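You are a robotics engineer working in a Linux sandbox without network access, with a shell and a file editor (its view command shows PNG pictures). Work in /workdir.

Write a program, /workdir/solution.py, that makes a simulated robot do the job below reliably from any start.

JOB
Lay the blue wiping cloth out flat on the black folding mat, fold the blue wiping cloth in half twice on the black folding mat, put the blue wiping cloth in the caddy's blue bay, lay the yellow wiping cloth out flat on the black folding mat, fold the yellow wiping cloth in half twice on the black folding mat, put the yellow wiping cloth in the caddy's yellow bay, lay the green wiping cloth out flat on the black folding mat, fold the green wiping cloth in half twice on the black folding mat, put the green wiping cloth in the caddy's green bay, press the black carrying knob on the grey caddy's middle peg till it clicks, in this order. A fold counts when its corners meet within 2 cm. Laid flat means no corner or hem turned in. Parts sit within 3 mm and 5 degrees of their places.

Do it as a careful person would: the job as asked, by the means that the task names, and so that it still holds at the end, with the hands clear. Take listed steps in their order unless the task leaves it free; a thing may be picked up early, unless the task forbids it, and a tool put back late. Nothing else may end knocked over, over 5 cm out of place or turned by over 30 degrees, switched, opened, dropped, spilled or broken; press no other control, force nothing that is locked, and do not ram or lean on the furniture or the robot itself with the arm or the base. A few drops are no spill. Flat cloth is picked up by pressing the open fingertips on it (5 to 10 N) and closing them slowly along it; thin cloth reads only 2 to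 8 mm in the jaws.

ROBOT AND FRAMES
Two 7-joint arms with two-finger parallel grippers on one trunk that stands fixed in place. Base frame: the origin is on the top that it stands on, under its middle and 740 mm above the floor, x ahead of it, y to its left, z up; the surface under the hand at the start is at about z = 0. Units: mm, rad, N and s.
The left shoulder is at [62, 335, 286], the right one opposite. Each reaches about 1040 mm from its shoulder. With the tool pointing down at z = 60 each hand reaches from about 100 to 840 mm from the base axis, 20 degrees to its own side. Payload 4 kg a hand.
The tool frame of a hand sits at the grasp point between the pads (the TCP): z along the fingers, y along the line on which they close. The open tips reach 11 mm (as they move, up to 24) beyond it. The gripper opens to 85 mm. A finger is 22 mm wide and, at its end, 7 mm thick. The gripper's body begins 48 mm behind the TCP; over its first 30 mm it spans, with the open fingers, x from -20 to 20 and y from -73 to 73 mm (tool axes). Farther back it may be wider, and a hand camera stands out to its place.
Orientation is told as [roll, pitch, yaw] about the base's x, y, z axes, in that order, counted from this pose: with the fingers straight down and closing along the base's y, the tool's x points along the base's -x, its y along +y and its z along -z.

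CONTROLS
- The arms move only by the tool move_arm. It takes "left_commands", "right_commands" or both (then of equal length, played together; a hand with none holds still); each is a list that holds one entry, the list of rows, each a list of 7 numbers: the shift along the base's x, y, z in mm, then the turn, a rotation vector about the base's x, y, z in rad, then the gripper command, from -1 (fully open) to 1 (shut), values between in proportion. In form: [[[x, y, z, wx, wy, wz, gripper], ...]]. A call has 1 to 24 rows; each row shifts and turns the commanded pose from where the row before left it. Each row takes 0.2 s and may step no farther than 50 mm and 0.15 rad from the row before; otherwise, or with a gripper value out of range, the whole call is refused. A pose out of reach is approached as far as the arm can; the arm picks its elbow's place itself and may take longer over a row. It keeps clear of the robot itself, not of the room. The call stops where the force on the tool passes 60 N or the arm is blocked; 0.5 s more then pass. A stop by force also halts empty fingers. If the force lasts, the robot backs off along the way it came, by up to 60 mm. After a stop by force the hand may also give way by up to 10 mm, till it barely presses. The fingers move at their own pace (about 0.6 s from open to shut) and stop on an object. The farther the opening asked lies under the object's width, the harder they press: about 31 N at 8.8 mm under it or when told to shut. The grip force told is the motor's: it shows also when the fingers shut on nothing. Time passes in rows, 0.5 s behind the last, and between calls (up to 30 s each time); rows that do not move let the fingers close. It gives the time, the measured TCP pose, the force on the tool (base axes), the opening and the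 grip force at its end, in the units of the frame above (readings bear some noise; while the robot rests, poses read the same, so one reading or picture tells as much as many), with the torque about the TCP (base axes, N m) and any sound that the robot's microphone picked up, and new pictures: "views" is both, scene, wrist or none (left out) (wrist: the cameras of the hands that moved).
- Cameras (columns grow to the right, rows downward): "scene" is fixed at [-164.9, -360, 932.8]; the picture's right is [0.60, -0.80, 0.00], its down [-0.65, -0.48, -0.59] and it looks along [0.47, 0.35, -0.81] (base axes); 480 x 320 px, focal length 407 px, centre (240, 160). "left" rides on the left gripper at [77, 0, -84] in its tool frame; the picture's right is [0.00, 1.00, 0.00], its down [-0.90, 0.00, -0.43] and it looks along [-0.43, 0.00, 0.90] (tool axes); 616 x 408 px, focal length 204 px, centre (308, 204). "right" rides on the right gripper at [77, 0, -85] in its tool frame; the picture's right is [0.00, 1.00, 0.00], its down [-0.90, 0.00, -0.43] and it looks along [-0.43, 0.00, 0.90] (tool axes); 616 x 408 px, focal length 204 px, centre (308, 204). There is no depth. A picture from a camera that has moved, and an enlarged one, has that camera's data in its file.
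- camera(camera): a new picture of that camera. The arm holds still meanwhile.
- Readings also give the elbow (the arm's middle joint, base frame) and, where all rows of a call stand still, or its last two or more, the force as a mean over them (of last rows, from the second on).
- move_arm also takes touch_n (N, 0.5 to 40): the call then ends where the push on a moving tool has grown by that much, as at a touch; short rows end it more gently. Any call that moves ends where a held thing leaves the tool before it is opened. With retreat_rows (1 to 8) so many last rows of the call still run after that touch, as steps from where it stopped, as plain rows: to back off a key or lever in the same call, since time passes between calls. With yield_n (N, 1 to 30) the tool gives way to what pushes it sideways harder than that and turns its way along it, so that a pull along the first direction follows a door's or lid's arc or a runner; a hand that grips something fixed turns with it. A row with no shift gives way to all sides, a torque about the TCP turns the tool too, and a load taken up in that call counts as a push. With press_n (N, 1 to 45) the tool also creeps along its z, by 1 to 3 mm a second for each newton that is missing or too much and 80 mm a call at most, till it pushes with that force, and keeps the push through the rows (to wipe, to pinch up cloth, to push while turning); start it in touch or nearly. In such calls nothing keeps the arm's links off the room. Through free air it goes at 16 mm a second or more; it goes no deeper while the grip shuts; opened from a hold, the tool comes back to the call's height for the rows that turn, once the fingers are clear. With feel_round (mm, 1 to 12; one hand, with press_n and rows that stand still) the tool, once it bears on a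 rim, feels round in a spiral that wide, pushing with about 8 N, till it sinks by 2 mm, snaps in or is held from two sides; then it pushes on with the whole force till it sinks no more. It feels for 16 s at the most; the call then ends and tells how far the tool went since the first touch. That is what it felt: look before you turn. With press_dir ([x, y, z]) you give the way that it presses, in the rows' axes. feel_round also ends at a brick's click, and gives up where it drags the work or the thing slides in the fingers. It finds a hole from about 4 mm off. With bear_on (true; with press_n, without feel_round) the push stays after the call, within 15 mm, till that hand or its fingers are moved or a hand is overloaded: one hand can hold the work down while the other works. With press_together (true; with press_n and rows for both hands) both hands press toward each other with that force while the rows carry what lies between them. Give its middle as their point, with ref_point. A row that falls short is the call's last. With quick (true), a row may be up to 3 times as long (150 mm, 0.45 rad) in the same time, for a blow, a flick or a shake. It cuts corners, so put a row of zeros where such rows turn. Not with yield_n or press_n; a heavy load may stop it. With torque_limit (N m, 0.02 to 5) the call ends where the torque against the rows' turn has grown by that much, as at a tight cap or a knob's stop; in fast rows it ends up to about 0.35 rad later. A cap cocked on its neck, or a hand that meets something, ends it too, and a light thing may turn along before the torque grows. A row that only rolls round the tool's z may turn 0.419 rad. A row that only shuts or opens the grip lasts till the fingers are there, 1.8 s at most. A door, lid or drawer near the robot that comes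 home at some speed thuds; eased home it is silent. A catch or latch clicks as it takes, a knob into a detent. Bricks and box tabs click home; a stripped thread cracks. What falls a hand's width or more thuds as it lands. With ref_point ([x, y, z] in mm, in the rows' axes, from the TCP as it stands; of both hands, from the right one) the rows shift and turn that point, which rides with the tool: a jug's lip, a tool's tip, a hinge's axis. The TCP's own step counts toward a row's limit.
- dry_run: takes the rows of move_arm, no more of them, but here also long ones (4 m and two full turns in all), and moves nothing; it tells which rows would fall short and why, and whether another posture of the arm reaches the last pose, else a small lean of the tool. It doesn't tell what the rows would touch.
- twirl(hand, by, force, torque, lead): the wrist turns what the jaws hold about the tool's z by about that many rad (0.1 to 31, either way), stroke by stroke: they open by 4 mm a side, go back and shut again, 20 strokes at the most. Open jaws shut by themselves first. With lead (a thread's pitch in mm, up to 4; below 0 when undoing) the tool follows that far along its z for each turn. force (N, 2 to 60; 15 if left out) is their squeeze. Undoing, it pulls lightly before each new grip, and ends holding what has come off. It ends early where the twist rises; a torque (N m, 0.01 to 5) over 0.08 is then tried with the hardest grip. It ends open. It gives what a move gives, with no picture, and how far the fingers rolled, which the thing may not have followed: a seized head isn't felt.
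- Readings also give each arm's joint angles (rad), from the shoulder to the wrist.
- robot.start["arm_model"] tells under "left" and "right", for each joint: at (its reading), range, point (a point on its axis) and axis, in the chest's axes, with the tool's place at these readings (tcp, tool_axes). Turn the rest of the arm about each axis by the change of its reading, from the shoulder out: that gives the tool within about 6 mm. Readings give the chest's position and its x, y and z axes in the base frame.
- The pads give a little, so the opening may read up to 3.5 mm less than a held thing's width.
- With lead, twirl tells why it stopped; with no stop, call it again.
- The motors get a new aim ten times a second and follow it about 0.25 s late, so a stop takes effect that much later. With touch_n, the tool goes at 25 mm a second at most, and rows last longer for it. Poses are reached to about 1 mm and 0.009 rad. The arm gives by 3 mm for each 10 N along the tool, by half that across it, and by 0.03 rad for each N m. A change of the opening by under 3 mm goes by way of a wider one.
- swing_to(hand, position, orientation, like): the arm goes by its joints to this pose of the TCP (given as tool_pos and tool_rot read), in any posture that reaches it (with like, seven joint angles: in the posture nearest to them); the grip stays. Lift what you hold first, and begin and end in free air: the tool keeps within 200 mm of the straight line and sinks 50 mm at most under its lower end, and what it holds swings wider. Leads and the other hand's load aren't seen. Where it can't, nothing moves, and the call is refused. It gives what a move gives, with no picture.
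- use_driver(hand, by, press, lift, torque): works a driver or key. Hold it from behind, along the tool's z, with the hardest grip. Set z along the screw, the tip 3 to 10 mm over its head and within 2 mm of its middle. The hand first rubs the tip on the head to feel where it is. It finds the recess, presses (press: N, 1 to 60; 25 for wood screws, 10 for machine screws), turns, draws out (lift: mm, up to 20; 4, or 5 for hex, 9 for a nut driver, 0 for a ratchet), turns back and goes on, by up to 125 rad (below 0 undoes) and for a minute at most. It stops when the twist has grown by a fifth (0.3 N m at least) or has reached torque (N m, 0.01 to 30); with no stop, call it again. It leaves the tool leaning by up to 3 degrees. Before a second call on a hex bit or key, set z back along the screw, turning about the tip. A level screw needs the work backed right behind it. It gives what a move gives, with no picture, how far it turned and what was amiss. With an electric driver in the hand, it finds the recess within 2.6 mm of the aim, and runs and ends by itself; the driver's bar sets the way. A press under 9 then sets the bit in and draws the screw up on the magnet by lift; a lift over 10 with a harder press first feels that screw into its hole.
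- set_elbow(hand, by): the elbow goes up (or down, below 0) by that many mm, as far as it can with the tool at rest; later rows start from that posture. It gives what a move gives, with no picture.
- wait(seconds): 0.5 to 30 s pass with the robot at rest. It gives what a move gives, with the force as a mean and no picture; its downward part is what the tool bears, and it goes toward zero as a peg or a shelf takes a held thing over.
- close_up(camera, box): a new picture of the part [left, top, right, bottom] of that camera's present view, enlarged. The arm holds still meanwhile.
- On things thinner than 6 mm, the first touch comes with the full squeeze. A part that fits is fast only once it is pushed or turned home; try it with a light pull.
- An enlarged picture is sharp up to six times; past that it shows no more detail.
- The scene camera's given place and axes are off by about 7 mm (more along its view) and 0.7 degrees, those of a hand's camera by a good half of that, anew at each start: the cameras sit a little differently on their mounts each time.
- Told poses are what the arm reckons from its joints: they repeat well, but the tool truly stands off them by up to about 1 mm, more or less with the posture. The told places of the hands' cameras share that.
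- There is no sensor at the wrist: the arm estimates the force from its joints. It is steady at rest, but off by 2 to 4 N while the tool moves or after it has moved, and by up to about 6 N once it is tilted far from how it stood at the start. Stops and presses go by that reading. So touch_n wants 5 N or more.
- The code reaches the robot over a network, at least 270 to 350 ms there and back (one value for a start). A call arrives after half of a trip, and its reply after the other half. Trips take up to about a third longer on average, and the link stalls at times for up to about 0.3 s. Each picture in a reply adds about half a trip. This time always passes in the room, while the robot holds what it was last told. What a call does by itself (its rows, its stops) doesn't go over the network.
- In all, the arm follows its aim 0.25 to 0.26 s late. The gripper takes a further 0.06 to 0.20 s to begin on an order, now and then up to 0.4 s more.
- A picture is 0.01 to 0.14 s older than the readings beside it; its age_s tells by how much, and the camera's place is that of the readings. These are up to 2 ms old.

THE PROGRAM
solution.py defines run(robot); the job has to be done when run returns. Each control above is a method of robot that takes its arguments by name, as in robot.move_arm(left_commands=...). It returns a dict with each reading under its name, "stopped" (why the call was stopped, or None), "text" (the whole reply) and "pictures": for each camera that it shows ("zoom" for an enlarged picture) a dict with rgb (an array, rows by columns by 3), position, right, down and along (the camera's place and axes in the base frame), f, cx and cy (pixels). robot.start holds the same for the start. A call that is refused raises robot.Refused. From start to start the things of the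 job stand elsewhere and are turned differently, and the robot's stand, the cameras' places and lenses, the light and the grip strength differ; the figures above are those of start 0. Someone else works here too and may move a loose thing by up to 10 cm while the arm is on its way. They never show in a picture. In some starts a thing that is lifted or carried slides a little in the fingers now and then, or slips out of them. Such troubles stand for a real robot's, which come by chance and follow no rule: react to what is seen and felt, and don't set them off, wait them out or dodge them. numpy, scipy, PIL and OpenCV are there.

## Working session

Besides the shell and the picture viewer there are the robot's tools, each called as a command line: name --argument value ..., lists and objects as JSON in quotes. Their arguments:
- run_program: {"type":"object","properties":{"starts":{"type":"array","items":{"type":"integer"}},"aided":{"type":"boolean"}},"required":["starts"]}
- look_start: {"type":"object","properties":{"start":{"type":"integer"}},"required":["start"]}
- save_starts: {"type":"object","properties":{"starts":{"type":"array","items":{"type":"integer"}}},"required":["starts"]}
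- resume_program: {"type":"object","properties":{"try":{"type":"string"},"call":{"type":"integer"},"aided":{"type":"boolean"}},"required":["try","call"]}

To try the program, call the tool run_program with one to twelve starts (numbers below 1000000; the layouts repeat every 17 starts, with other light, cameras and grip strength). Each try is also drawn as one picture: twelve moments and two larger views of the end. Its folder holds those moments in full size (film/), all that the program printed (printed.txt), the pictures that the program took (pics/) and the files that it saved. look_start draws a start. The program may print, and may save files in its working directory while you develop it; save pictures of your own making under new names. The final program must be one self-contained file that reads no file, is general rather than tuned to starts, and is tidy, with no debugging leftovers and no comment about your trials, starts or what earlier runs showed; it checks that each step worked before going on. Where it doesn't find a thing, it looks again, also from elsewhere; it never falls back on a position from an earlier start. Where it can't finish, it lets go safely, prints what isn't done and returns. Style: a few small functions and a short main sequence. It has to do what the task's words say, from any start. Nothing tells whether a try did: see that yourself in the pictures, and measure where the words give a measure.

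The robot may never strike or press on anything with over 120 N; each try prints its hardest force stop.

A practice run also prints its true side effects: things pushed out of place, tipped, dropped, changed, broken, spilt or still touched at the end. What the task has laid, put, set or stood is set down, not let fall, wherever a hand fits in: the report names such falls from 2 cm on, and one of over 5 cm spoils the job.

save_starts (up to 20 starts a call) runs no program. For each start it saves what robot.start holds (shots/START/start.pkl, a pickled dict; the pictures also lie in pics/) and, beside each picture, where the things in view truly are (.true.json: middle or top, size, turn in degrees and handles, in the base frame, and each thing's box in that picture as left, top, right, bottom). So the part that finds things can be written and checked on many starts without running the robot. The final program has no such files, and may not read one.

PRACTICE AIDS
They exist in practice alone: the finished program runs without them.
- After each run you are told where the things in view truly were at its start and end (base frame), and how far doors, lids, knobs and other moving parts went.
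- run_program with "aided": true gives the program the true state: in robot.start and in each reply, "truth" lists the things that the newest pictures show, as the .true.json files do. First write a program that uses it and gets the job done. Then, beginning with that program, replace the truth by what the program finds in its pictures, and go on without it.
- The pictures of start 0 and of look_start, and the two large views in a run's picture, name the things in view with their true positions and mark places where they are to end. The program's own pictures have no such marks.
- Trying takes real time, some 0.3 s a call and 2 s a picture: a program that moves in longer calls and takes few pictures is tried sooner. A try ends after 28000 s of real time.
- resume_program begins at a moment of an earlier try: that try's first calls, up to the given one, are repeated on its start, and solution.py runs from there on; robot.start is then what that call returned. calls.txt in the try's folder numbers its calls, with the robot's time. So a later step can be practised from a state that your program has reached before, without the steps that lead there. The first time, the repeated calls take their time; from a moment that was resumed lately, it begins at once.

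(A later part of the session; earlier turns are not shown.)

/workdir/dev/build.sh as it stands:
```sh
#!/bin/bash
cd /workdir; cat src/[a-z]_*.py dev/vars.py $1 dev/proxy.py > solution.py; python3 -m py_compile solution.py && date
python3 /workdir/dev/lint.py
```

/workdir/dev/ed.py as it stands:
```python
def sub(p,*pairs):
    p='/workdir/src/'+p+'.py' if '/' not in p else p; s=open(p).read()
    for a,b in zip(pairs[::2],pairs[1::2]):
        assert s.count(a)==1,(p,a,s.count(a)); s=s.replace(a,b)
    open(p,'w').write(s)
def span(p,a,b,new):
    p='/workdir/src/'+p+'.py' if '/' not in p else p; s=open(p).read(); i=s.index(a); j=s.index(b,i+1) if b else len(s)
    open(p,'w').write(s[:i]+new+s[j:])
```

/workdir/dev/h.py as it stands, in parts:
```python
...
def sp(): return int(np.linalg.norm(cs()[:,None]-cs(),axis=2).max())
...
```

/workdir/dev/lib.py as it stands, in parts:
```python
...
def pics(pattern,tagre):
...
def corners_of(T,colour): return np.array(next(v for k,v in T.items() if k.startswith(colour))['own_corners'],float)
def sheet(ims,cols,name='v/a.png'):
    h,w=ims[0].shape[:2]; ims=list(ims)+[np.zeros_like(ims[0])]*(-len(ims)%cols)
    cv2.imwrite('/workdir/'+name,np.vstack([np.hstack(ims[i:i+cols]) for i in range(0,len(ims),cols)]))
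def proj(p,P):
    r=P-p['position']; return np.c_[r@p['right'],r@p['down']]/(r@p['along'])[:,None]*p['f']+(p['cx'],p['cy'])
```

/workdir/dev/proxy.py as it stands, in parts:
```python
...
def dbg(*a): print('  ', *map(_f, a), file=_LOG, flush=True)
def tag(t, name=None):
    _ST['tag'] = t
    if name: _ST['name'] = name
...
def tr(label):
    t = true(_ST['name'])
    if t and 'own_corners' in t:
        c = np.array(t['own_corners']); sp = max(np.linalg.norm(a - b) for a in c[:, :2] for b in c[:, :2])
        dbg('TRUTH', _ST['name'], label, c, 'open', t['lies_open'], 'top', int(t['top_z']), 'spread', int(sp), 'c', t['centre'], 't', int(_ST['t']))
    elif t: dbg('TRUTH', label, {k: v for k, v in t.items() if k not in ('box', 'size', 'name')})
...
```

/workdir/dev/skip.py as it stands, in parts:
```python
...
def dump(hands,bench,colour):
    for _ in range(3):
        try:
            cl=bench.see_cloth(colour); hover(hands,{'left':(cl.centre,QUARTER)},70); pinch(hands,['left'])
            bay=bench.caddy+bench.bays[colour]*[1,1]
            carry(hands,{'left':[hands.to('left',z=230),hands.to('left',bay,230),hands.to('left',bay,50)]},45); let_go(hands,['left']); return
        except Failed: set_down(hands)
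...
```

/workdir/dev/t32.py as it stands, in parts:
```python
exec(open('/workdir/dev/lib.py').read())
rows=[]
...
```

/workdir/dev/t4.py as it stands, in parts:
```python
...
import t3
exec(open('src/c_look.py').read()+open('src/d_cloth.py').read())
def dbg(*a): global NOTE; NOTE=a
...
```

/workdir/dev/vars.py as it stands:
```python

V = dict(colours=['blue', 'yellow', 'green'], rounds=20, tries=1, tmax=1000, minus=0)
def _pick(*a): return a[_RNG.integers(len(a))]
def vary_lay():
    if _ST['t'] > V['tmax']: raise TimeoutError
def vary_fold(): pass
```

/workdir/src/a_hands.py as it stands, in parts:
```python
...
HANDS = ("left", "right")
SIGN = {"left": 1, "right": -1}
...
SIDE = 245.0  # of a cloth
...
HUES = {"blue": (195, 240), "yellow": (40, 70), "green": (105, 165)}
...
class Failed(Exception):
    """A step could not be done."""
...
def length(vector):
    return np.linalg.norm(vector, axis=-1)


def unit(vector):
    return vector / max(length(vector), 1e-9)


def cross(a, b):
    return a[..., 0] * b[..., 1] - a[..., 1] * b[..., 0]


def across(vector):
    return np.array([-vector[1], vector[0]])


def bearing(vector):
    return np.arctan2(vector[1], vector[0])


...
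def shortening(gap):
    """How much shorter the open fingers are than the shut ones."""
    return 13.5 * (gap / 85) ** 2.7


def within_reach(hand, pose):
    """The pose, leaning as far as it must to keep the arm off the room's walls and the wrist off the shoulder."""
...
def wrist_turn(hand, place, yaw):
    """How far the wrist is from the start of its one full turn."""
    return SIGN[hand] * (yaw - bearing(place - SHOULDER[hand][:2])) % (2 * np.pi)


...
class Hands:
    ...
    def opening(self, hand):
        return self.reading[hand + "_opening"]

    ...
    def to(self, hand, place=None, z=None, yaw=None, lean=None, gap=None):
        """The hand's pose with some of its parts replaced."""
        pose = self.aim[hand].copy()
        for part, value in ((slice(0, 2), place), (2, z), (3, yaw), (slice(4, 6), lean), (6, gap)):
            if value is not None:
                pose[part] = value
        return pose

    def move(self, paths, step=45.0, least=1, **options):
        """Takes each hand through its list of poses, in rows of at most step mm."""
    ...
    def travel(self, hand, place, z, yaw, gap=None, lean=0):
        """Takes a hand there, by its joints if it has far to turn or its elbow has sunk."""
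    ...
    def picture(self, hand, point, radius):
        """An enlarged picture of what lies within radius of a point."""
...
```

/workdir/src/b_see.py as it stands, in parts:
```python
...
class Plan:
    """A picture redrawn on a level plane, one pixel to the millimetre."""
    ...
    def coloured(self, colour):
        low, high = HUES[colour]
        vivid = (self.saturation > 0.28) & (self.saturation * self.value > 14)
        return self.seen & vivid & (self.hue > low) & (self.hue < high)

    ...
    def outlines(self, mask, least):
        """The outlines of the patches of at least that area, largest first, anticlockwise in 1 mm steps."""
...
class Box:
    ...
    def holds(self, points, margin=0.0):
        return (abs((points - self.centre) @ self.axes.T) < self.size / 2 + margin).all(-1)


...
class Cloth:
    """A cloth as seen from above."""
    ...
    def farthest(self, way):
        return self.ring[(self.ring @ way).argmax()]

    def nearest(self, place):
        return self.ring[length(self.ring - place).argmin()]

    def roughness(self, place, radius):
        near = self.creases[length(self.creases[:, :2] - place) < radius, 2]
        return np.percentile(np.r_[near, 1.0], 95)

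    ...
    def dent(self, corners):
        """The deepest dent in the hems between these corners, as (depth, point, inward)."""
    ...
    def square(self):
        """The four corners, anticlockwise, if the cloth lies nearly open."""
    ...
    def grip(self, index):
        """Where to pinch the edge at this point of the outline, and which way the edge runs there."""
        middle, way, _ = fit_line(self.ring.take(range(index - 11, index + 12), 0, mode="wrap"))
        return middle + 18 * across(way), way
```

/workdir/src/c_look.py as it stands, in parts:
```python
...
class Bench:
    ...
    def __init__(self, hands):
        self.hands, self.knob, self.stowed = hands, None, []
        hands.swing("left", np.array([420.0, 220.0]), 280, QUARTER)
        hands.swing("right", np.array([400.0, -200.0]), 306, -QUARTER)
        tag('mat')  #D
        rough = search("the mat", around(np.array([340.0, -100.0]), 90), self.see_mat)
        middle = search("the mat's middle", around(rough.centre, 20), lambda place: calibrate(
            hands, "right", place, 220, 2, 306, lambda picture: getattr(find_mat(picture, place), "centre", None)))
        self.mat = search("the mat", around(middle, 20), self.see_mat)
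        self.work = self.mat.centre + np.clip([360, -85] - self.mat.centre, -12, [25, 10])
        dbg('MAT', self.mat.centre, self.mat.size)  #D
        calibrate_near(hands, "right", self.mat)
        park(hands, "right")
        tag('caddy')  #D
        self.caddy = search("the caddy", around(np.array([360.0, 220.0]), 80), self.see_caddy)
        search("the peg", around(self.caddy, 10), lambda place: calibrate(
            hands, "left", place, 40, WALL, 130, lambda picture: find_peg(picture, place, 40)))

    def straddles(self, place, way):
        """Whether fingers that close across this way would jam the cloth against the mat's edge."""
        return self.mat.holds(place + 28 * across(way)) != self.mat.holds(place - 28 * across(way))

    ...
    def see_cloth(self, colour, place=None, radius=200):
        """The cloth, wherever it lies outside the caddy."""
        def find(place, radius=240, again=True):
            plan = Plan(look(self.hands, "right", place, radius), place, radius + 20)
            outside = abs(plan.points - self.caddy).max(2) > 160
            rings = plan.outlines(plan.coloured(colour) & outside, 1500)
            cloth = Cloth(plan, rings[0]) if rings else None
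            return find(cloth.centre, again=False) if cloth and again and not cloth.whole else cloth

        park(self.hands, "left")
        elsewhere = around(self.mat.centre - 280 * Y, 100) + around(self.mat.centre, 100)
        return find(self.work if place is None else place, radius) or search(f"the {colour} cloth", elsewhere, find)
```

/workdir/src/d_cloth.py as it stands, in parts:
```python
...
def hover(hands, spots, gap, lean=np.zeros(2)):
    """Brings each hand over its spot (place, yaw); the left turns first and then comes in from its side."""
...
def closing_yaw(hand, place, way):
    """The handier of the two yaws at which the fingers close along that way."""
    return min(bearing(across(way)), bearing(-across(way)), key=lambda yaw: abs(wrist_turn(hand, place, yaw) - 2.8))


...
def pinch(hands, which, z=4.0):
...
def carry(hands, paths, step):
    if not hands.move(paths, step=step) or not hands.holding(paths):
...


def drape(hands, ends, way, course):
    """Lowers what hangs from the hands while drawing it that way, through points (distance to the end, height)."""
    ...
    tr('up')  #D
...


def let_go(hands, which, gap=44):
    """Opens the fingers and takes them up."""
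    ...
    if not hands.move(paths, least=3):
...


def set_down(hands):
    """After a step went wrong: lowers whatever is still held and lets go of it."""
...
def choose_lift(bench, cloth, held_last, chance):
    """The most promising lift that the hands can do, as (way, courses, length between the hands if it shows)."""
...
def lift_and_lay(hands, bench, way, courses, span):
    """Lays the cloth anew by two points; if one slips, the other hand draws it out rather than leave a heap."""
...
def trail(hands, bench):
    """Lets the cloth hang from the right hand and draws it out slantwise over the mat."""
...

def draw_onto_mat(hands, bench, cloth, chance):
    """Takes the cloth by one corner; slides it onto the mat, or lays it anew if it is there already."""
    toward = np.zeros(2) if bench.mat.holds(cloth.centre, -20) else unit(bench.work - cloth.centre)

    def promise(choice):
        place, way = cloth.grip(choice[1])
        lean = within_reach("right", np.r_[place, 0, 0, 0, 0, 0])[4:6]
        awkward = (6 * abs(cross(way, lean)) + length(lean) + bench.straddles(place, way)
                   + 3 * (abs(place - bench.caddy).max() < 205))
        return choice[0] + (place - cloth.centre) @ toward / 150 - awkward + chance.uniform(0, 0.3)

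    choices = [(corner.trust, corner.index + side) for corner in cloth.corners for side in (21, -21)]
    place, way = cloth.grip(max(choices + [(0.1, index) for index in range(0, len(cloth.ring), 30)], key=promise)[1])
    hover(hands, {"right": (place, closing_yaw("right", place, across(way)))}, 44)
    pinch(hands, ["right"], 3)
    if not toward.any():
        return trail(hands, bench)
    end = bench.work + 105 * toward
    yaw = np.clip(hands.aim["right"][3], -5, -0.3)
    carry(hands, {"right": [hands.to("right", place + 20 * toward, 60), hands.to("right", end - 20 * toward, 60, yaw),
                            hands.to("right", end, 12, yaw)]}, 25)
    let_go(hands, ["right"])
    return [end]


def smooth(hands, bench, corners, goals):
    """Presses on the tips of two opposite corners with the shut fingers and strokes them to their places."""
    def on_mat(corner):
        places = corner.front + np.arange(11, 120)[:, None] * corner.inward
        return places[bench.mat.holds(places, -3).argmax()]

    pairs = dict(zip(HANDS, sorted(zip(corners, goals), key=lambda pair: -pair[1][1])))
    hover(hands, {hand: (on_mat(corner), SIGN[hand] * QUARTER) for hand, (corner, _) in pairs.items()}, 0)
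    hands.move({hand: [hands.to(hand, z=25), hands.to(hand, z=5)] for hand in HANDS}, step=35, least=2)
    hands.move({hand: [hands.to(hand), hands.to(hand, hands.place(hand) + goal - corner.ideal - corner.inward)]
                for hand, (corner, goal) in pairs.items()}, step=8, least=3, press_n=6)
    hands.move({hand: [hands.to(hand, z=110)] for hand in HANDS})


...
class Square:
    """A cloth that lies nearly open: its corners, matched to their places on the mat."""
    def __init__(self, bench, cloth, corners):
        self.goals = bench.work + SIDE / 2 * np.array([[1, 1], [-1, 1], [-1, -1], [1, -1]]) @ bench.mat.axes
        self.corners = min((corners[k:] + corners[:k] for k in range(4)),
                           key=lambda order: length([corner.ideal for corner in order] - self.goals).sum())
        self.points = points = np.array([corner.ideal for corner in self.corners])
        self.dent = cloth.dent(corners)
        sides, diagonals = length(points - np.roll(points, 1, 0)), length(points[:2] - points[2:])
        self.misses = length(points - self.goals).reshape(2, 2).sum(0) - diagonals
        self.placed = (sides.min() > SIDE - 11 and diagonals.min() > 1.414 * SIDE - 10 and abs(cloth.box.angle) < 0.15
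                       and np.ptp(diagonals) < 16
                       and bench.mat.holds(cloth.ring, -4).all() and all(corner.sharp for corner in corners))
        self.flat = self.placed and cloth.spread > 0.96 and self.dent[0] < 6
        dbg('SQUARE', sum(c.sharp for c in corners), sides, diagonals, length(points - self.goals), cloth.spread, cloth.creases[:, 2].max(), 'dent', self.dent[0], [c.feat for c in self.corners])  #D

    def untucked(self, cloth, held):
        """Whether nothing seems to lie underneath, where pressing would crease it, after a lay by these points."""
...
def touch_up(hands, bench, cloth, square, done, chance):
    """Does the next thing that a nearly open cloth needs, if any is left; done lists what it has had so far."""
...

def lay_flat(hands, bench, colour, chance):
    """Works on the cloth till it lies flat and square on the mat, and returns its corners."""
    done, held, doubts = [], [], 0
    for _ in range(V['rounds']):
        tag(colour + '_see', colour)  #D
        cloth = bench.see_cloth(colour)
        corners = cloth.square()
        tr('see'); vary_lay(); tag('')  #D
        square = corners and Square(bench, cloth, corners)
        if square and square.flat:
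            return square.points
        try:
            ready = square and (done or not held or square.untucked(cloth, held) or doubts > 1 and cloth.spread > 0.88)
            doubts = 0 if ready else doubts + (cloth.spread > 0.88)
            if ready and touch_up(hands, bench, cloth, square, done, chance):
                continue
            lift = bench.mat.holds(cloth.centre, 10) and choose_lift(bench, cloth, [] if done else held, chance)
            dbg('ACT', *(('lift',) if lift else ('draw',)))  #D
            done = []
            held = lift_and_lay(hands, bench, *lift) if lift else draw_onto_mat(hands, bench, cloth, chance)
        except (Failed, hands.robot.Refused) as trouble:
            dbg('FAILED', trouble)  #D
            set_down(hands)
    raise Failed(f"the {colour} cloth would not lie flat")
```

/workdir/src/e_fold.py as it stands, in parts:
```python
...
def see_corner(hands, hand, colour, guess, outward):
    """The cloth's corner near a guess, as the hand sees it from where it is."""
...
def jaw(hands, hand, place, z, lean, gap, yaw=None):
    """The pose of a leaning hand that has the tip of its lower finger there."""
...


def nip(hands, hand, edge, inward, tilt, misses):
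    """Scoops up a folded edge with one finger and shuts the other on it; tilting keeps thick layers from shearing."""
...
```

```bash
cd /workdir; cat dev/h.py; cat dev/e101.py
```

```text
def fake(robot,mx,right,near,left):
    hands=Hands(robot); b=Bench.__new__(Bench); b.hands=hands; b.knob=None; b.stowed=[]
    b.mat=Box(np.array([mx,-95.])+np.array([[166,150],[-166,150],[-166,-150],[166,-150.]])); b.work=b.mat.centre + np.clip([360, -85] - b.mat.centre, -12, [25, 10])
    b.caddy=np.array([mx,248.]); b.axes=np.eye(2); b.bays=dict(blue=np.array([-82.5,-82.5]),yellow=np.array([-82.5,82.5]),green=np.array([82.5,-82.5]))
    hands.camera_error['right'][0]=right; hands.camera_error['right'][1]=[-near[1],near[0],0]; hands.camera_error['left'][0]=left
    for h in HANDS: hands.aim[h][6]=hands.opening(h); hands.aim[h][3]=wrist_yaw(h,hands.place(h),hands.aim[h][3])
    return hands,b
def cs(): return np.array(true(_ST['name'])['own_corners'],float)
def sp(): return int(np.linalg.norm(cs()[:,None]-cs(),axis=2).max())
def scene(hands,point,half=40):
    r=np.array(point,float)-(-164.9,-360,932.8); A=np.array([[.6,-.8,0],[-.65,-.48,-.59],[.47,.35,-.81]])@r; u=(240,160)+407*A[:2]/A[2]
    tag('s'); hands.robot.close_up(camera='scene',box=[int(v) for v in np.r_[u-(half,half*2/3),u+(half,half*2/3)]]); tag('')
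def snap(hands,hand='right',r=70):
    tag('z'); hands.picture(hand,hands.measured(hand)[:3],r); tag('')
def slide(hands, centre, turn, goal):
    hover(hands, {"right": (centre, -2.1 - turn / 2)}, 70)
    hands.move({"right": [hands.to("right", z=z - shortening(70)) for z in (28, 8)]}, step=35, least=2)
    hands.move({"right": [hands.to("right"), hands.to("right", goal, yaw=hands.aim["right"][3] + turn)]}, step=8, least=4, press_n=6)
    hands.move({"right": [hands.to("right", z=110)]})
def see_folded(bench,colour,folds):
    tag('p'); c=bench.see_cloth(colour,radius=160); tag(''); dbg('RES',sp(),c.box.centre,c.box.angle); return c
def clear_bay(hands,bench,colour):
    park(hands,'right'); return bench.see_bay('green', around(bench.caddy - 20 * Y, 70))
def _run(robot):
    hands,bench=fake(robot,310,[7.1,-2.3,0],[1,2],[0,-2.4,-6.3]); bench.bays['blue']=bench.bays['green']
    pack=see_folded(bench,'blue',2); slide(hands,pack.box.centre,-QUARTER-pack.box.angle,np.array([350.,-28]))
    for m in range(4):
        try: stow(hands,bench,'blue',m); break
        except Missed: set_down(hands)
```

```bash
cd /workdir; cat > dev/t37.py <<'E'
import glob,sys,numpy as np
# effect of top/under cures on the true corner
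for pat in sys.argv[1:]:
 for d in sorted(glob.glob(f'runs/{pat}*')):
    c=None;act=None;out=[]
    for l in open(d+'/log.txt'):
        w=l.split() or ['']
        if w[0]=='TRUTH' and w[2]=='see':
            n=np.array(eval(w[3]),float)
            if act and c is not None:
                slot=int(act[1]); g=np.array([[1,1],[-1,1],[-1,-1],[1,-1]])[slot]/1.414
                k=((c[:,:2]-c[:,:2].mean(0))@g).argmax()
                def short(c): return 346-np.linalg.norm(c[k,:2]-c[(k+2)%4,:2])
                out.append(f"{act[0][0]}{act[2]},{act[3]}:{short(c):.0f}/{c[k,2]:.0f}>{short(n):.0f}/{n[k,2]:.0f}")
            c=n;act=None
        if w[0]=='ACT' and w[1] in('top','under'): act=w[1:]
    if out: print(d[5:],*out)
E
python3 dev/t37.py 09 10
```

```text
090_start23 u9,0:10/9>12/10
090_start33 t14,1:37/24>20/17
091_start34 t16,1:40/13>31/14
091_start35 u-9,0:9/13>11/4 u7,0:11/14>13/14
091_start36 u12,0:79/12>83/11 u11,0:83/3>83/3 t12,0:79/12>82/13 t12,0:82/3>81/3 t13,1:18/13>17/12 u11,0:18/12>21/12 t13,1:36/14>31/13 u11,0:23/13>23/12 t12,1:33/11>30/13 u12,0:22/12>24/11 t13,1:35/12>29/12 u10,1:21/12>21/11
091_start37 t12,1:23/4>16/6
091_start42 t12,1:19/14>21/13 u10,0:22/13>28/12
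091_start43 t11,1:12/4>9/7
091_start48 t-7,1:-1/9>0/9 u-4,1:-1/9>1/11
091_start49 u9,0:11/13>15/12 t13,0:14/11>3/10
092_start42 u8,0:11/13>14/10 t11,0:15/11>6/10
092_start44 t12,1:28/27>10/14
092_start46 u12,0:38/3>45/3 t12,0:42/3>44/4
092_start49 u12,0:28/3>28/3 t14,0:27/3>26/3 t-5,0:-4/12>-2/10
092_start7 t22,0:40/3>36/3 u11,0:25/3>31/3 t18,0:28/3>30/3
095_start14 u-5,0:-1/8>5/3 t-6,0:-2/12>1/8
095_start38 t8,1:61/3>58/4
095_start42 u12,0:16/3>4/6
095_start43 t10,1:7/3>4/9
095_start44 t15,1:41/24>26/16
096_start42 t14,1:26/7>8/9
096_start44 t17,1:42/24>25/17
096_start6 t16,1:38/25>19/22
102_start53 t-2,1:12/22>9/21 t10,0:23/15>8/13
102_start54 t15,1:25/12>21/12
102_start55 t14,0:16/15>3/8 t0,0:75/3>66/3 u2,0:76/3>72/3
102_start56 t4,0:26/16>29/14
102_start57 t15,1:71/3>75/3 t26,1:49/3>42/3
102_start59 t22,1:62/19>31/19 u10,0:21/8>24/10 t12,0:20/7>16/9
102_start60 t13,1:13/3>7/5
102_start61 t14,1:22/12>23/15 t12,1:33/13>34/13 t11,1:23/12>25/13 u11,1:25/12>29/11 t16,1:39/11>32/12 u12,0:24/12>28/12 u11,0:24/12>29/11 t14,0:27/11>24/12 t14,1:35/4>18/11
```

```bash
cd /workdir; cat > dev/t38.py <<'E'
import glob,sys,numpy as np
for pat in sys.argv[1:]:
 N=0
 for d in sorted(glob.glob(f'runs/{pat}*')):
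    st=0
    for l in open(d+'/log.txt'):
        w=l.split() or ['']
        if l[0]=='#': n=w[0]
        if w[0]=='TRUTH' and w[2]=='see': c=np.array(eval(w[3]),int); op=w[5]
        if 'ACT fold' in l: st=1
        if st==1 and w[0]=='PINCHED': pin=w[1]
        if st==1 and w[0]=='TRUTH' and w[2]=='up': u=np.array(eval(w[3]),int)
        if st==1 and w[0]=='TRUTH' and w[2]=='folded':
            f=np.array(eval(w[3]),int); st=0; N+=1
            o=[((c[:,:2]-c[:,:2].mean(0))@g).argmax() for g in ([1,1],[-1,1],[1,-1],[-1,-1])]
            e=[f[o[0]]-f[o[1]],f[o[2]]-f[o[3]]]
            if np.linalg.norm(e,axis=1).max()>15: print(d[5:8],d[-2:],w[1][0],n,op,pin,'flat',*[str(v).replace(' ','') for v in c[o].tolist()],'\n      fold',*[str(v).replace(' ','') for v in f[o].tolist()])
 print(pat,N)
E
python3 dev/t38.py 095 096 102
```

```text
095 23 b #133 0.99 [1.9,1.9] flat [486,34,3] [242,40,4] [481,-214,6] [240,-200,10] 
      fold [286,25,5] [279,35,7] [308,-222,3] [276,-201,13]
095 38 b #121 0.99 [2.1,2.1] flat [481,34,3] [238,38,3] [476,-209,3] [234,-204,3] 
      fold [292,8,18] [283,37,10] [289,-213,3] [278,-208,3]
095 44 b #115 0.99 [2,2] flat [479,31,17] [238,36,3] [480,-211,3] [242,-208,6] 
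      fold [338,7,3] [280,37,3] [288,-200,6] [284,-203,6]
095 t6 b #99 0.99 [2,4.8] flat [480,31,5] [237,36,3] [479,-211,9] [236,-207,3] 
      fold [284,3,3] [275,31,3] [350,-236,3] [280,-208,3]
095 t8 b #118 0.98 [2,2] flat [473,32,3] [234,32,8] [485,-211,3] [243,-208,13] 
      fold [280,23,7] [274,29,12] [288,-222,4] [284,-209,13]
095 9
096 44 b #101 1.00 [2,2] flat [494,33,3] [249,41,3] [484,-212,3] [248,-198,19] 
      fold [296,40,7] [293,40,8] [292,-207,5] [290,-197,20]
096 10
102 52 y #231 0.98 [2,2] flat [485,36,3] [243,39,3] [461,-203,3] [243,-205,6] 
      fold [298,42,5] [293,32,5] [288,-203,11] [306,-212,6]
102 52 y #351 0.95 [2,2] flat [484,24,16] [245,40,3] [480,-207,3] [247,-205,3] 
      fold [311,19,3] [291,40,3] [295,-210,3] [289,-204,3]
102 53 y #390 0.97 [1.9,1.9] flat [454,40,3] [214,36,13] [454,-202,12] [218,-199,14] 
      fold [292,35,5] [290,39,15] [304,-212,3] [294,-204,15]
102 56 b #447 0.96 [2,2] flat [482,42,3] [244,30,14] [475,-186,13] [251,-211,8] 
      fold [297,36,8] [293,29,18] [311,-190,3] [297,-209,19]
102 57 b #82 0.95 [1.9,4] flat [479,36,3] [235,27,3] [472,-210,3] [234,-190,3] 
      fold [298,39,3] [292,32,3] [287,-205,3] [281,-184,3]
102 59 b #164 0.99 [1.9,1.9] flat [469,32,9] [231,29,3] [481,-208,3] [242,-208,16] 
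      fold [295,22,3] [292,29,3] [298,-220,3] [286,-208,17]
102 65 y #220 0.97 [1.9,1.9] flat [453,37,6] [216,37,3] [444,-198,16] [210,-209,5] 
      fold [297,43,3] [298,37,4] [308,-188,3] [288,-209,8]
102 31
```

```bash
cd /workdir; cat > dev/t39.py <<'E'
exec(open('dev/lib.py').read())
want={('52',218),('52',338),('56',434),('57',69),('65',207),('59',151),('53',377),('55',142)}
ims=[]
for d,n,t,p,T,r in pics('102','_see'):
    if (d[-2:],n) in want:
        col=t.split('_')[0]; c=corners_of(T,col); uv=proj(p,c); im=np.ascontiguousarray(p['rgb'][:,:,::-1])
        plan=Plan(p,np.array([355.,-85]),150); im=np.uint8(np.clip(plan.rgb[:,:,::-1]*1.5,0,255)); im=cv2.resize(im,None,fx=1.5,fy=1.5)
        cl=Cloth(plan,plan.outlines(plan.coloured(col),1500)[0]); sq=cl.square(); P=np.array([k.ideal for k in sq])
        off=np.median([P[length(P-q[:2]).argmin()]-q[:2] for q in c],axis=0)
        for q in c: cv2.circle(im,tuple(np.int32((q[:2]+off-plan.origin)*1.5)),3,(0,0,255),-1)
        print(d[-2:],n,np.int32(length(P-np.roll(P,1,0))),round(cl.spread,3),round(cl.dent(sq)[0],1),[(np.round(k.feat).astype(int).tolist(),round(float(cl.roughness(k.point,35)),3)) for k in sq])
        cv2.putText(im,f'{d[-2:]} {n}',(150,220),0,.8,(255,255,255),2); ims.append(im)
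sheet(ims,4)
E
python3 dev/t39.py
```

```text
52 218 [234 248 244 247] 0.996 3.4 [([89, 2, 0, 2], 0.089), ([84, 2, -3, 5], 0.049), ([87, 2, 4, 2], 0.055), ([98, 2, 2, 2], 0.07)]
52 338 [234 249 231 248] 0.966 3.4 [([81, 3, 2, 1], 0.06), ([81, 5, -5, 8], 0.091), ([95, 2, 3, 2], 0.079), ([98, 2, 2, 1], 0.048)]
53 377 [248 251 251 247] 1.04 3.0 [([89, 2, 3, 5], 0.078), ([101, 1, 0, 5], 0.051), ([83, 3, 0, 3], 0.123), ([87, 2, 2, 2], 0.1)]
55 142 [240 248 240 252] 1.013 4.0 [([86, 3, 4, 3], 0.041), ([88, 4, 0, 4], 0.056), ([88, 2, 5, 3], 0.046), ([88, 2, 1, 2], 0.033)]
56 434 [249 234 249 244] 1.01 2.4 [([80, 2, -2, 4], 0.048), ([112, 1, 6, 12], 0.112), ([95, 2, 2, 3], 0.035), ([101, 2, 4, 3], 0.035)]
57 69 [241 248 247 237] 0.977 4.9 [([96, 1, 8, 8], 0.037), ([85, 2, 2, 1], 0.024), ([90, 3, -3, 6], 0.03), ([80, 3, -1, 4], 0.043)]
59 151 [246 242 239 245] 1.008 2.0 [([98, 2, 5, 4], 0.046), ([104, 1, 6, 6], 0.037), ([92, 3, 2, 0], 0.034), ([93, 2, 3, 2], 0.045)]
65 207 [236 243 238 246] 0.981 3.0 [([98, 2, -2, 4], 0.108), ([78, 2, 2, 3], 0.064), ([106, 1, 5, 4], 0.061), ([75, 2, 5, 4], 0.098)]
```

View /workdir/v/a.png

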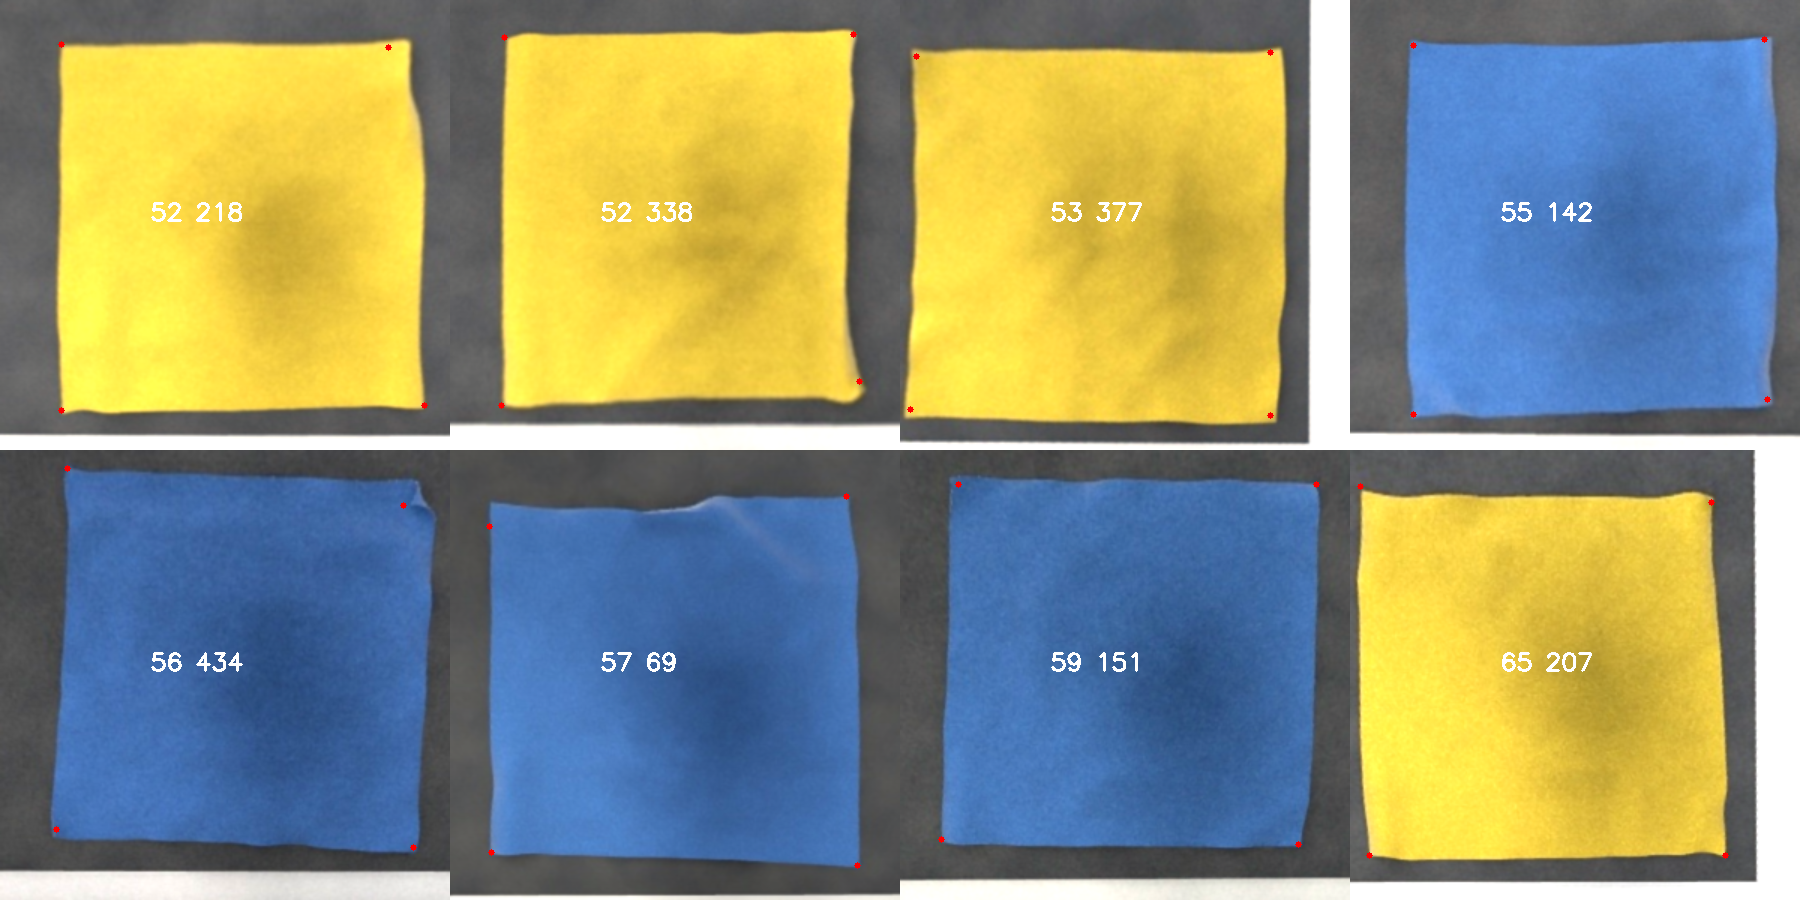

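```bash
cd /workdir; cat > dev/t40.py <<'E'
exec(open('dev/lib.py').read())
rows=[]
for pat in ('088','089','090','091','092','095','096','102'):
  acc={}
  for d in sorted(glob.glob(f'runs/{pat}*')):
    for l in open(d+'/log.txt'):
        w=l.split() or ['']
        if l[0]=='#': n=int(w[0][1:])
        if w[0]=='SQUARE': sq=w;sn=n
        if 'ACT fold' in l: acc[(d[5:],sn)]=sq
  for d,n,t,p,T,r in pics(pat,'_see'):
    if (d,n) in acc:
        w=acc[(d,n)]; col=t.split('_')[0]; c=corners_of(T,col); op=next(v for k,v in T.items() if k.startswith(col))['lies_open']
        plan=Plan(p,c[:,:2].mean(0),170)
        cl=Cloth(plan,plan.outlines(plan.coloured(col),1500)[0]); sq=cl.square()
        if not sq: continue
        kink=[];wav=[]
        for a,b in zip(sq,sq[1:]+sq[:1]):
            hem=np.roll(cl.ring,-a.index,0)[5:(b.index-a.index)%len(cl.ring)-4]; dv=hem@across(unit(b.point-a.point))
            kink.append(abs(dv[20:]-dv[:-20]).max()); x=np.arange(len(dv)); wav.append(np.ptp(dv-np.polyval(np.polyfit(x,dv,2),x)))
        ts=length(c[:,:2]-np.roll(c[:,:2],1,0)).min()
        rows.append((ts,op,c[:,2].max(),min(eval(w[2])),float(w[5]),max(kink),max(wav),max(abs(k.feat[0]-90) for k in sq),max(k.feat[3] for k in sq),d[:3]+d[-2:]+' '+str(n)))
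rows.sort(); pickle.dump(rows,open('v/flat.pkl','wb'))
print('trueside open z | side spread kink wav ang off')
for r in rows[:26]: print('%.0f %.2f %.0f | %.0f %.2f %.1f %.1f %.0f %.0f %s'%r)
G=np.array([r[:9] for r in rows if r[0]>236]); print(len(rows),len(G)); print(np.round(np.percentile(G,[3,10,50,90,97],axis=0),2))
E
python3 dev/t40.py
```

```text
trueside open z | side spread kink wav ang off
217 0.95 3 | 235 0.96 6.7 7.4 10 7 10257 69
218 0.98 6 | 237 1.01 5.0 6.1 8 5 10252 218
225 0.96 14 | 234 1.00 9.0 9.1 20 12 10256 434
226 0.97 3 | 237 1.00 5.8 11.0 9 20 08928 64
229 0.99 15 | 236 1.01 4.6 5.3 18 8 09148 133
230 0.98 8 | 237 0.98 3.1 4.7 18 8 09137 99
231 0.95 16 | 235 0.97 5.7 6.6 9 8 10252 338
231 0.97 14 | 236 0.98 2.6 4.0 9 4 09244 81
231 0.98 21 | 236 1.01 6.8 7.3 16 9 09135 284
231 0.95 17 | 238 0.99 6.8 9.3 25 11 089t8 261
231 0.96 9 | 234 0.97 7.3 7.6 14 11 10260 263
232 0.98 7 | 236 0.99 5.2 6.3 19 4 09514 108
232 0.97 22 | 236 1.01 4.1 6.3 10 9 096t6 107
233 1.00 6 | 236 1.01 3.3 3.4 15 2 09138 221
233 0.99 15 | 235 1.01 3.6 4.1 14 9 09642 102
233 0.99 19 | 239 1.01 3.0 3.1 17 2 10252 109
233 0.94 17 | 238 0.97 6.6 12.1 21 5 09016 55
234 0.96 10 | 237 0.98 5.5 5.1 5 5 10255 142
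234 0.99 13 | 241 1.01 4.3 5.1 9 5 10258 191
234 0.98 10 | 240 1.00 4.0 3.8 19 5 08915 174
234 1.00 4 | 234 1.02 5.3 5.3 18 6 10254 86
234 0.97 16 | 240 1.00 4.3 4.3 16 5 10265 207
234 0.97 18 | 244 0.99 5.1 8.3 17 11 09146 317
235 0.97 11 | 239 0.98 6.2 6.5 27 9 09139 471
235 0.97 8 | 238 0.99 4.0 5.1 22 4 089t5 189
235 0.97 14 | 244 1.00 3.6 3.7 9 5 10253 377
146 112
[[236.18   0.97   3.   238.     0.99   1.99   2.55   3.68   2.45]
 [237.17   0.98   3.   240.     1.     2.41   2.83   5.25   3.15]
 [240.07   0.99   8.   243.     1.01   3.29   3.79  12.     4.93]
 [243.07   1.    13.   246.     1.02   4.64   5.44  18.76   7.17]
 [244.07   1.    16.67 247.     1.03   5.64   6.98  22.87   8.88]]
```

```bash
cd /workdir; cat dev/ed.py; python3 - <<'E'
exec(open('dev/ed.py').read())
sub('c_look','''            rings = plan.outlines(plan.coloured(colour) & outside, 1500)
''','''            rings = plan.outlines(plan.coloured(colour) & outside, 1500)
            self.others = [Cloth(plan, ring) for other in HUES if other != colour
                           for ring in plan.outlines(plan.coloured(other) & outside, 800)]
''','''        """The cloth, wherever it lies outside the caddy."""''','''        """The cloth, wherever it lies outside the caddy; the other cloths in view are noted."""''',
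'self.hands, self.knob, self.stowed = hands, None, []','self.hands, self.knob, self.stowed, self.others = hands, None, [], []')
span('d_cloth','def draw_onto_mat','def smooth','''def take_corner(hands, bench, cloth, toward, chance):
    """Pinches the cloth, and no other, with the right hand; best at a corner that lies that way."""
    def promise(choice):
        place, way = cloth.grip(choice[1])
        lean = within_reach("right", np.r_[place, 0, 0, 0, 0, 0])[4:6]
        crowded = (abs(place - bench.caddy).max() < 205
                   or any(length(other.nearest(place) - place) < 45 for other in bench.others if other is not cloth))
        awkward = 6 * abs(cross(way, lean)) + length(lean) + bench.straddles(place, way) + 3 * crowded
        return choice[0] + (place - cloth.centre) @ toward / 150 - awkward + chance.uniform(0, 0.3)

    choices = [(corner.trust, corner.index + side) for corner in cloth.corners for side in (21, -21)]
    place, way = cloth.grip(max(choices + [(0.1, index) for index in range(0, len(cloth.ring), 30)], key=promise)[1])
    hover(hands, {"right": (place, closing_yaw("right", place, across(way)))}, 44)
    pinch(hands, ["right"], 3)
    return place


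def draw_onto_mat(hands, bench, cloth, chance):
    """Takes the cloth by one corner; slides it onto the mat, or lays it anew if it is there already."""
    toward = np.zeros(2) if bench.mat.holds(cloth.centre, -20) else unit(bench.work - cloth.centre)
    place = take_corner(hands, bench, cloth, toward, chance)
    if not toward.any():
        return trail(hands, bench)
    end = bench.work + 105 * toward
    yaw = np.clip(hands.aim["right"][3], -5, -0.3)
    carry(hands, {"right": [hands.to("right", place + 20 * toward, 60), hands.to("right", end - 20 * toward, 60, yaw),
                            hands.to("right", end, 12, yaw)]}, 25)
    let_go(hands, ["right"])
    return [end]


def hang_beside_mat(hands, bench, cloth, toward, chance):
    """Draws a cloth off the mat and lifts it there, which also frees one that clings to the mat."""
    place, beside = take_corner(hands, bench, cloth, toward, chance), bench.mat.centre - 260 * Y
    yaw = -np.clip(wrist_turn("right", place, hands.aim["right"][3]), 1.2, 5)
    carry(hands, {"right": [hands.to("right", z=50)] + [hands.to("right", beside, z, yaw) for z in (160, 350)]}, 25)


def clear_mat(hands, bench, cloth, chance):
    """Takes off the mat any other cloth that has got there, and tells whether there was one."""
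    for other in bench.others:
        if bench.mat.holds(other.ring, -25).any():
            dbg('ACT clear')  #D
            hang_beside_mat(hands, bench, other, 3 * unit(other.centre - cloth.centre), chance)
            drape(hands, {"right": hands.place("right") - 125 * Y}, -Y, [(125, 340), (100, 200), (50, 90), (0, 14)])
            let_go(hands, ["right"])
            return True
    return False


''')
span('d_cloth','def lay_flat',None,'') if False else None
s=open('src/d_cloth.py').read()
s=s[:s.index('def lay_flat')]+'''def lay_anew(hands, bench, cloth, held, losses, chance):
    """Lifts the cloth in the best way there is, lays it on the mat and tells where the hands let go."""
    if losses % 3 == 2:
        dbg('ACT free')  #D
        hang_beside_mat(hands, bench, cloth, -Y, chance)
        return trail(hands, bench)
    lift = bench.mat.holds(cloth.centre, 10) and choose_lift(bench, cloth, held, chance)
    dbg('ACT', *(('lift',) if lift else ('draw',)))  #D
    return lift_and_lay(hands, bench, *lift) if lift else draw_onto_mat(hands, bench, cloth, chance)


def lay_flat(hands, bench, colour, chance):
    """Works on the cloth till it lies flat and square on the mat, and returns its corners."""
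    done, held, doubts, losses, slack = [], [], 0, 0, 7.0
    for _ in range(V['rounds']):
        tag(colour + '_see', colour)  #D
        cloth = bench.see_cloth(colour)
        corners = cloth.square()
        tr('see'); vary_lay(); tag('')  #D
        square = corners and Square(bench, cloth, corners)
        try:
            if clear_mat(hands, bench, cloth, chance):
                continue
            if square and square.flat:
                if square.shortfall < slack:
                    return square.points
                slack += 0.5
            ready = square and (done or not held or square.untucked(cloth, held) or doubts > 1 and cloth.spread > 0.88)
            doubts = 0 if ready else doubts + (cloth.spread > 0.88)
            if not (ready and touch_up(hands, bench, cloth, square, done, chance)):
                done, held = [], [] if done else held
                held, losses = lay_anew(hands, bench, cloth, held, losses, chance), 0
        except (Failed, hands.robot.Refused) as trouble:
            dbg('FAILED', trouble)  #D
            losses += 1
            set_down(hands)
    raise Failed(f"the {colour} cloth would not lie flat")
'''
open('src/d_cloth.py','w').write(s)
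sub('d_cloth','''        self.placed = (sides.min() > SIDE - 11 and diagonals.min() > 1.414 * SIDE - 10 and abs(cloth.box.angle) < 0.15
                       and np.ptp(diagonals) < 16
                       and bench.mat.holds(cloth.ring, -4).all() and all(corner.sharp for corner in corners))
        self.flat = self.placed and cloth.spread > 0.96 and self.dent[0] < 6
''','''        self.shortfall = SIDE - sides.min()
        placed = abs(cloth.box.angle) < 0.15 and bench.mat.holds(cloth.ring, -4).all()
        true = self.shortfall < 11 and diagonals.min() > 1.414 * SIDE - 10 and np.ptp(diagonals) < 16
        self.flat = placed and true and cloth.spread > 0.96 and self.dent[0] < 6 and all(one.sharp for one in corners)
'''.replace('true','even'))
E
grep -n "def draw_onto_mat\|def smooth\|def take_corner\|placed" src/*.py; cat dev/sum.py
```

```text
def sub(p,*pairs):
    p='/workdir/src/'+p+'.py' if '/' not in p else p; s=open(p).read()
    for a,b in zip(pairs[::2],pairs[1::2]):
        assert s.count(a)==1,(p,a,s.count(a)); s=s.replace(a,b)
    open(p,'w').write(s)
def span(p,a,b,new):
    p='/workdir/src/'+p+'.py' if '/' not in p else p; s=open(p).read(); i=s.index(a); j=s.index(b,i+1) if b else len(s)
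    open(p,'w').write(s[:i]+new+s[j:])
src/a_hands.py:134:        """The hand's pose with some of its parts replaced."""
src/d_cloth.py:206:def take_corner(hands, bench, cloth, toward, chance):
src/d_cloth.py:223:def draw_onto_mat(hands, bench, cloth, chance):
src/d_cloth.py:256:def smooth(hands, bench, corners, goals):
src/d_cloth.py:302:        placed = abs(cloth.box.angle) < 0.15 and bench.mat.holds(cloth.ring, -4).all()
src/d_cloth.py:304:        self.flat = placed and even and cloth.spread > 0.96 and self.dent[0] < 6 and all(one.sharp for one in corners)
"""one line per start: sum.py 032"""
import sys,glob,re
for d in sorted(glob.glob(f'runs/{sys.argv[1]}*'),key=lambda d:int(d.split('start')[1])):
    out=[]; last=''
    for l in open(d+'/log.txt'):
        w=l.split()
        if not w: continue
        if l[0]=='#': last=' '.join(w[:3]); n=w[0]
        elif w[0]=='TRUTH' and w[2]=='see': out.append(f"|{w[1][0]}{n} {w[5][1:] if w[5][0]=='0' else w[5]}")
        elif w[0]=='SEEN': out.append(f"|{w[1][0]}{n} {w[2]}")
        elif w[0]=='ACT': out.append(w[1][:2]+':'+','.join(x.replace('.00','').replace('.50','.5') for x in w[2:]))
        elif w[0]=='SPAN': out.append('s'+w[1].split('.')[0])
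        elif w[0]=='SQUARE': out.append('Q'+w[1])
        elif w[0]=='FAILED': out.append('!'+('miss' if 'did not get' in l else 'lost' if 'lost' in l else ' '.join(w[1:7])))
        elif w[0]=='EXC': out.append('EXC')
        elif w[0]=='TEXT' and re.search('blocked|limit',l): out.append('['+(re.findall(r'\(([^()]* on [^()]*)\)',l) or ['stop'])[0]+']')
        elif w[0]=='TRUTH' and w[2] in('folded','bay'): out.append(f"<{w[2]} {w[9]}>")
    print(d.split('start')[1],last,' '.join(out))
```

```bash
cd /workdir; cat > dev/e103.py <<'E'
V['tmax']=800; V['tries']=3
VAR={'A':(10,12,70,.25,.6,66),'B':(10,12,70,-.45,.8,66),'C':(6,8,52,-.45,.8,74),'D':(6,8,52,.1,.7,74),'E':(19,19,65,-.1,.75,66)}
def slide(hands, centre, turn, goal):
    hover(hands, {"right": (centre, -2.1 - turn / 2)}, 70)
    hands.move({"right": [hands.to("right", z=z - shortening(70)) for z in (28, 8)]}, step=35, least=2)
    hands.move({"right": [hands.to("right"), hands.to("right", goal, yaw=hands.aim["right"][3] + turn)]}, step=8, least=4, press_n=6)
    hands.move({"right": [hands.to("right", z=110)]})
def clamp2(hands, hand, cloth, colour, side, along, v, place=58):
    ix,iy,Z,lx,ly,entry=VAR[v]
    other = HANDS[hand == "left"]
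    nipped, corner, lean = hands.place(other), cloth.farthest(-side - along) + 8 * side, 0.75 * along
    carry(hands, {other: [hands.to(other, nipped - iy * side + ix * along, Z, lean=-ly * side - lx * along)]}, 15)
    hands.travel(hand, corner + 45 * side - 30 * along, 70, bearing(side), 60, lean)
    corner, yaw = see_corner(hands, hand, colour, corner, -side - along), hands.aim[hand][3]
    tag('w'+v); hands.picture(hand, np.r_[cloth.centre+30*X,15], 90); tag('')
    entry, place = (corner + offset * side + 22 * along for offset in (entry, place))
    hands.move({hand: [jaw(hands, hand, entry - 40 * along, 11, lean, 60, yaw - 0.35 * SIGN[hand])]}, step=20)
    hands.move({hand: [jaw(hands, hand, entry, 11, lean, 60), jaw(hands, hand, place, 11, lean, 60, yaw)]}, step=8)
    hands.move({hand: [jaw(hands, hand, place, 11, lean, gap) for gap in (45, 30, 15, 0, 0)],
                other: [hands.to(other, nipped + (8 - 0.3 * z) * side + 8 * along, z) for z in 15+(Z-15)*np.array([.73,.49,.27,.09,0])]},
               least=2)
    hands.move({other: [hands.to(other, hands.place(other) + k * (side - along), z, gap=24) for k, z in ((0, 16), (18, 30), (25, 100))]}, least=3)
    hands.move({other: [hands.to(other, nipped + 80 * side + 80 * along, 160, lean=0)]})
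    dbg('CLAMP', hands.opening(hand), hands.place(hand)); tr('clamp')
_stow=stow
def stow(hands, bench, colour, misses):
    miss=0
    while True:
        vary_lay()
        tag('p'); pack=bench.see_cloth(colour,radius=160); tag(''); tr('folded')
        if sp()>34: break
        if length(pack.box.centre-(350,-28))>35 or abs(pack.box.angle)>.15:
            slide(hands,pack.box.centre,-pack.box.angle,np.array([335.,-28])); continue
        side, along = pack.box.axes
        v=_pick(*'BCDE'); deep=_pick(0,1); dbg('ACT stow',v,deep+miss)
        try:
            hands.travel("left", pack.centre + 100 * side + 240 * along, 150, bearing(-along))
            nip(hands, "right", pack.farthest(side - along), unit(along - side), 0.6, deep+miss)
            clamp2(hands, "left", pack, colour, -along, -side, v); miss=0
            hands.move({"left": [hands.to("left", hands.place("left") + a * side, z, gap=20) for a, z in ((0, 14), (30, 20), (45, 110))]}, least=3)
        except Missed as e:
            dbg('FAILED',e); set_down(hands); miss+=1
    _stow(hands,bench,colour,misses)
def check_stowed(*a): pass
E
dev/build.sh "dev/h.py dev/e103.py"
```

```text
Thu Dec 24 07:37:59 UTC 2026
```

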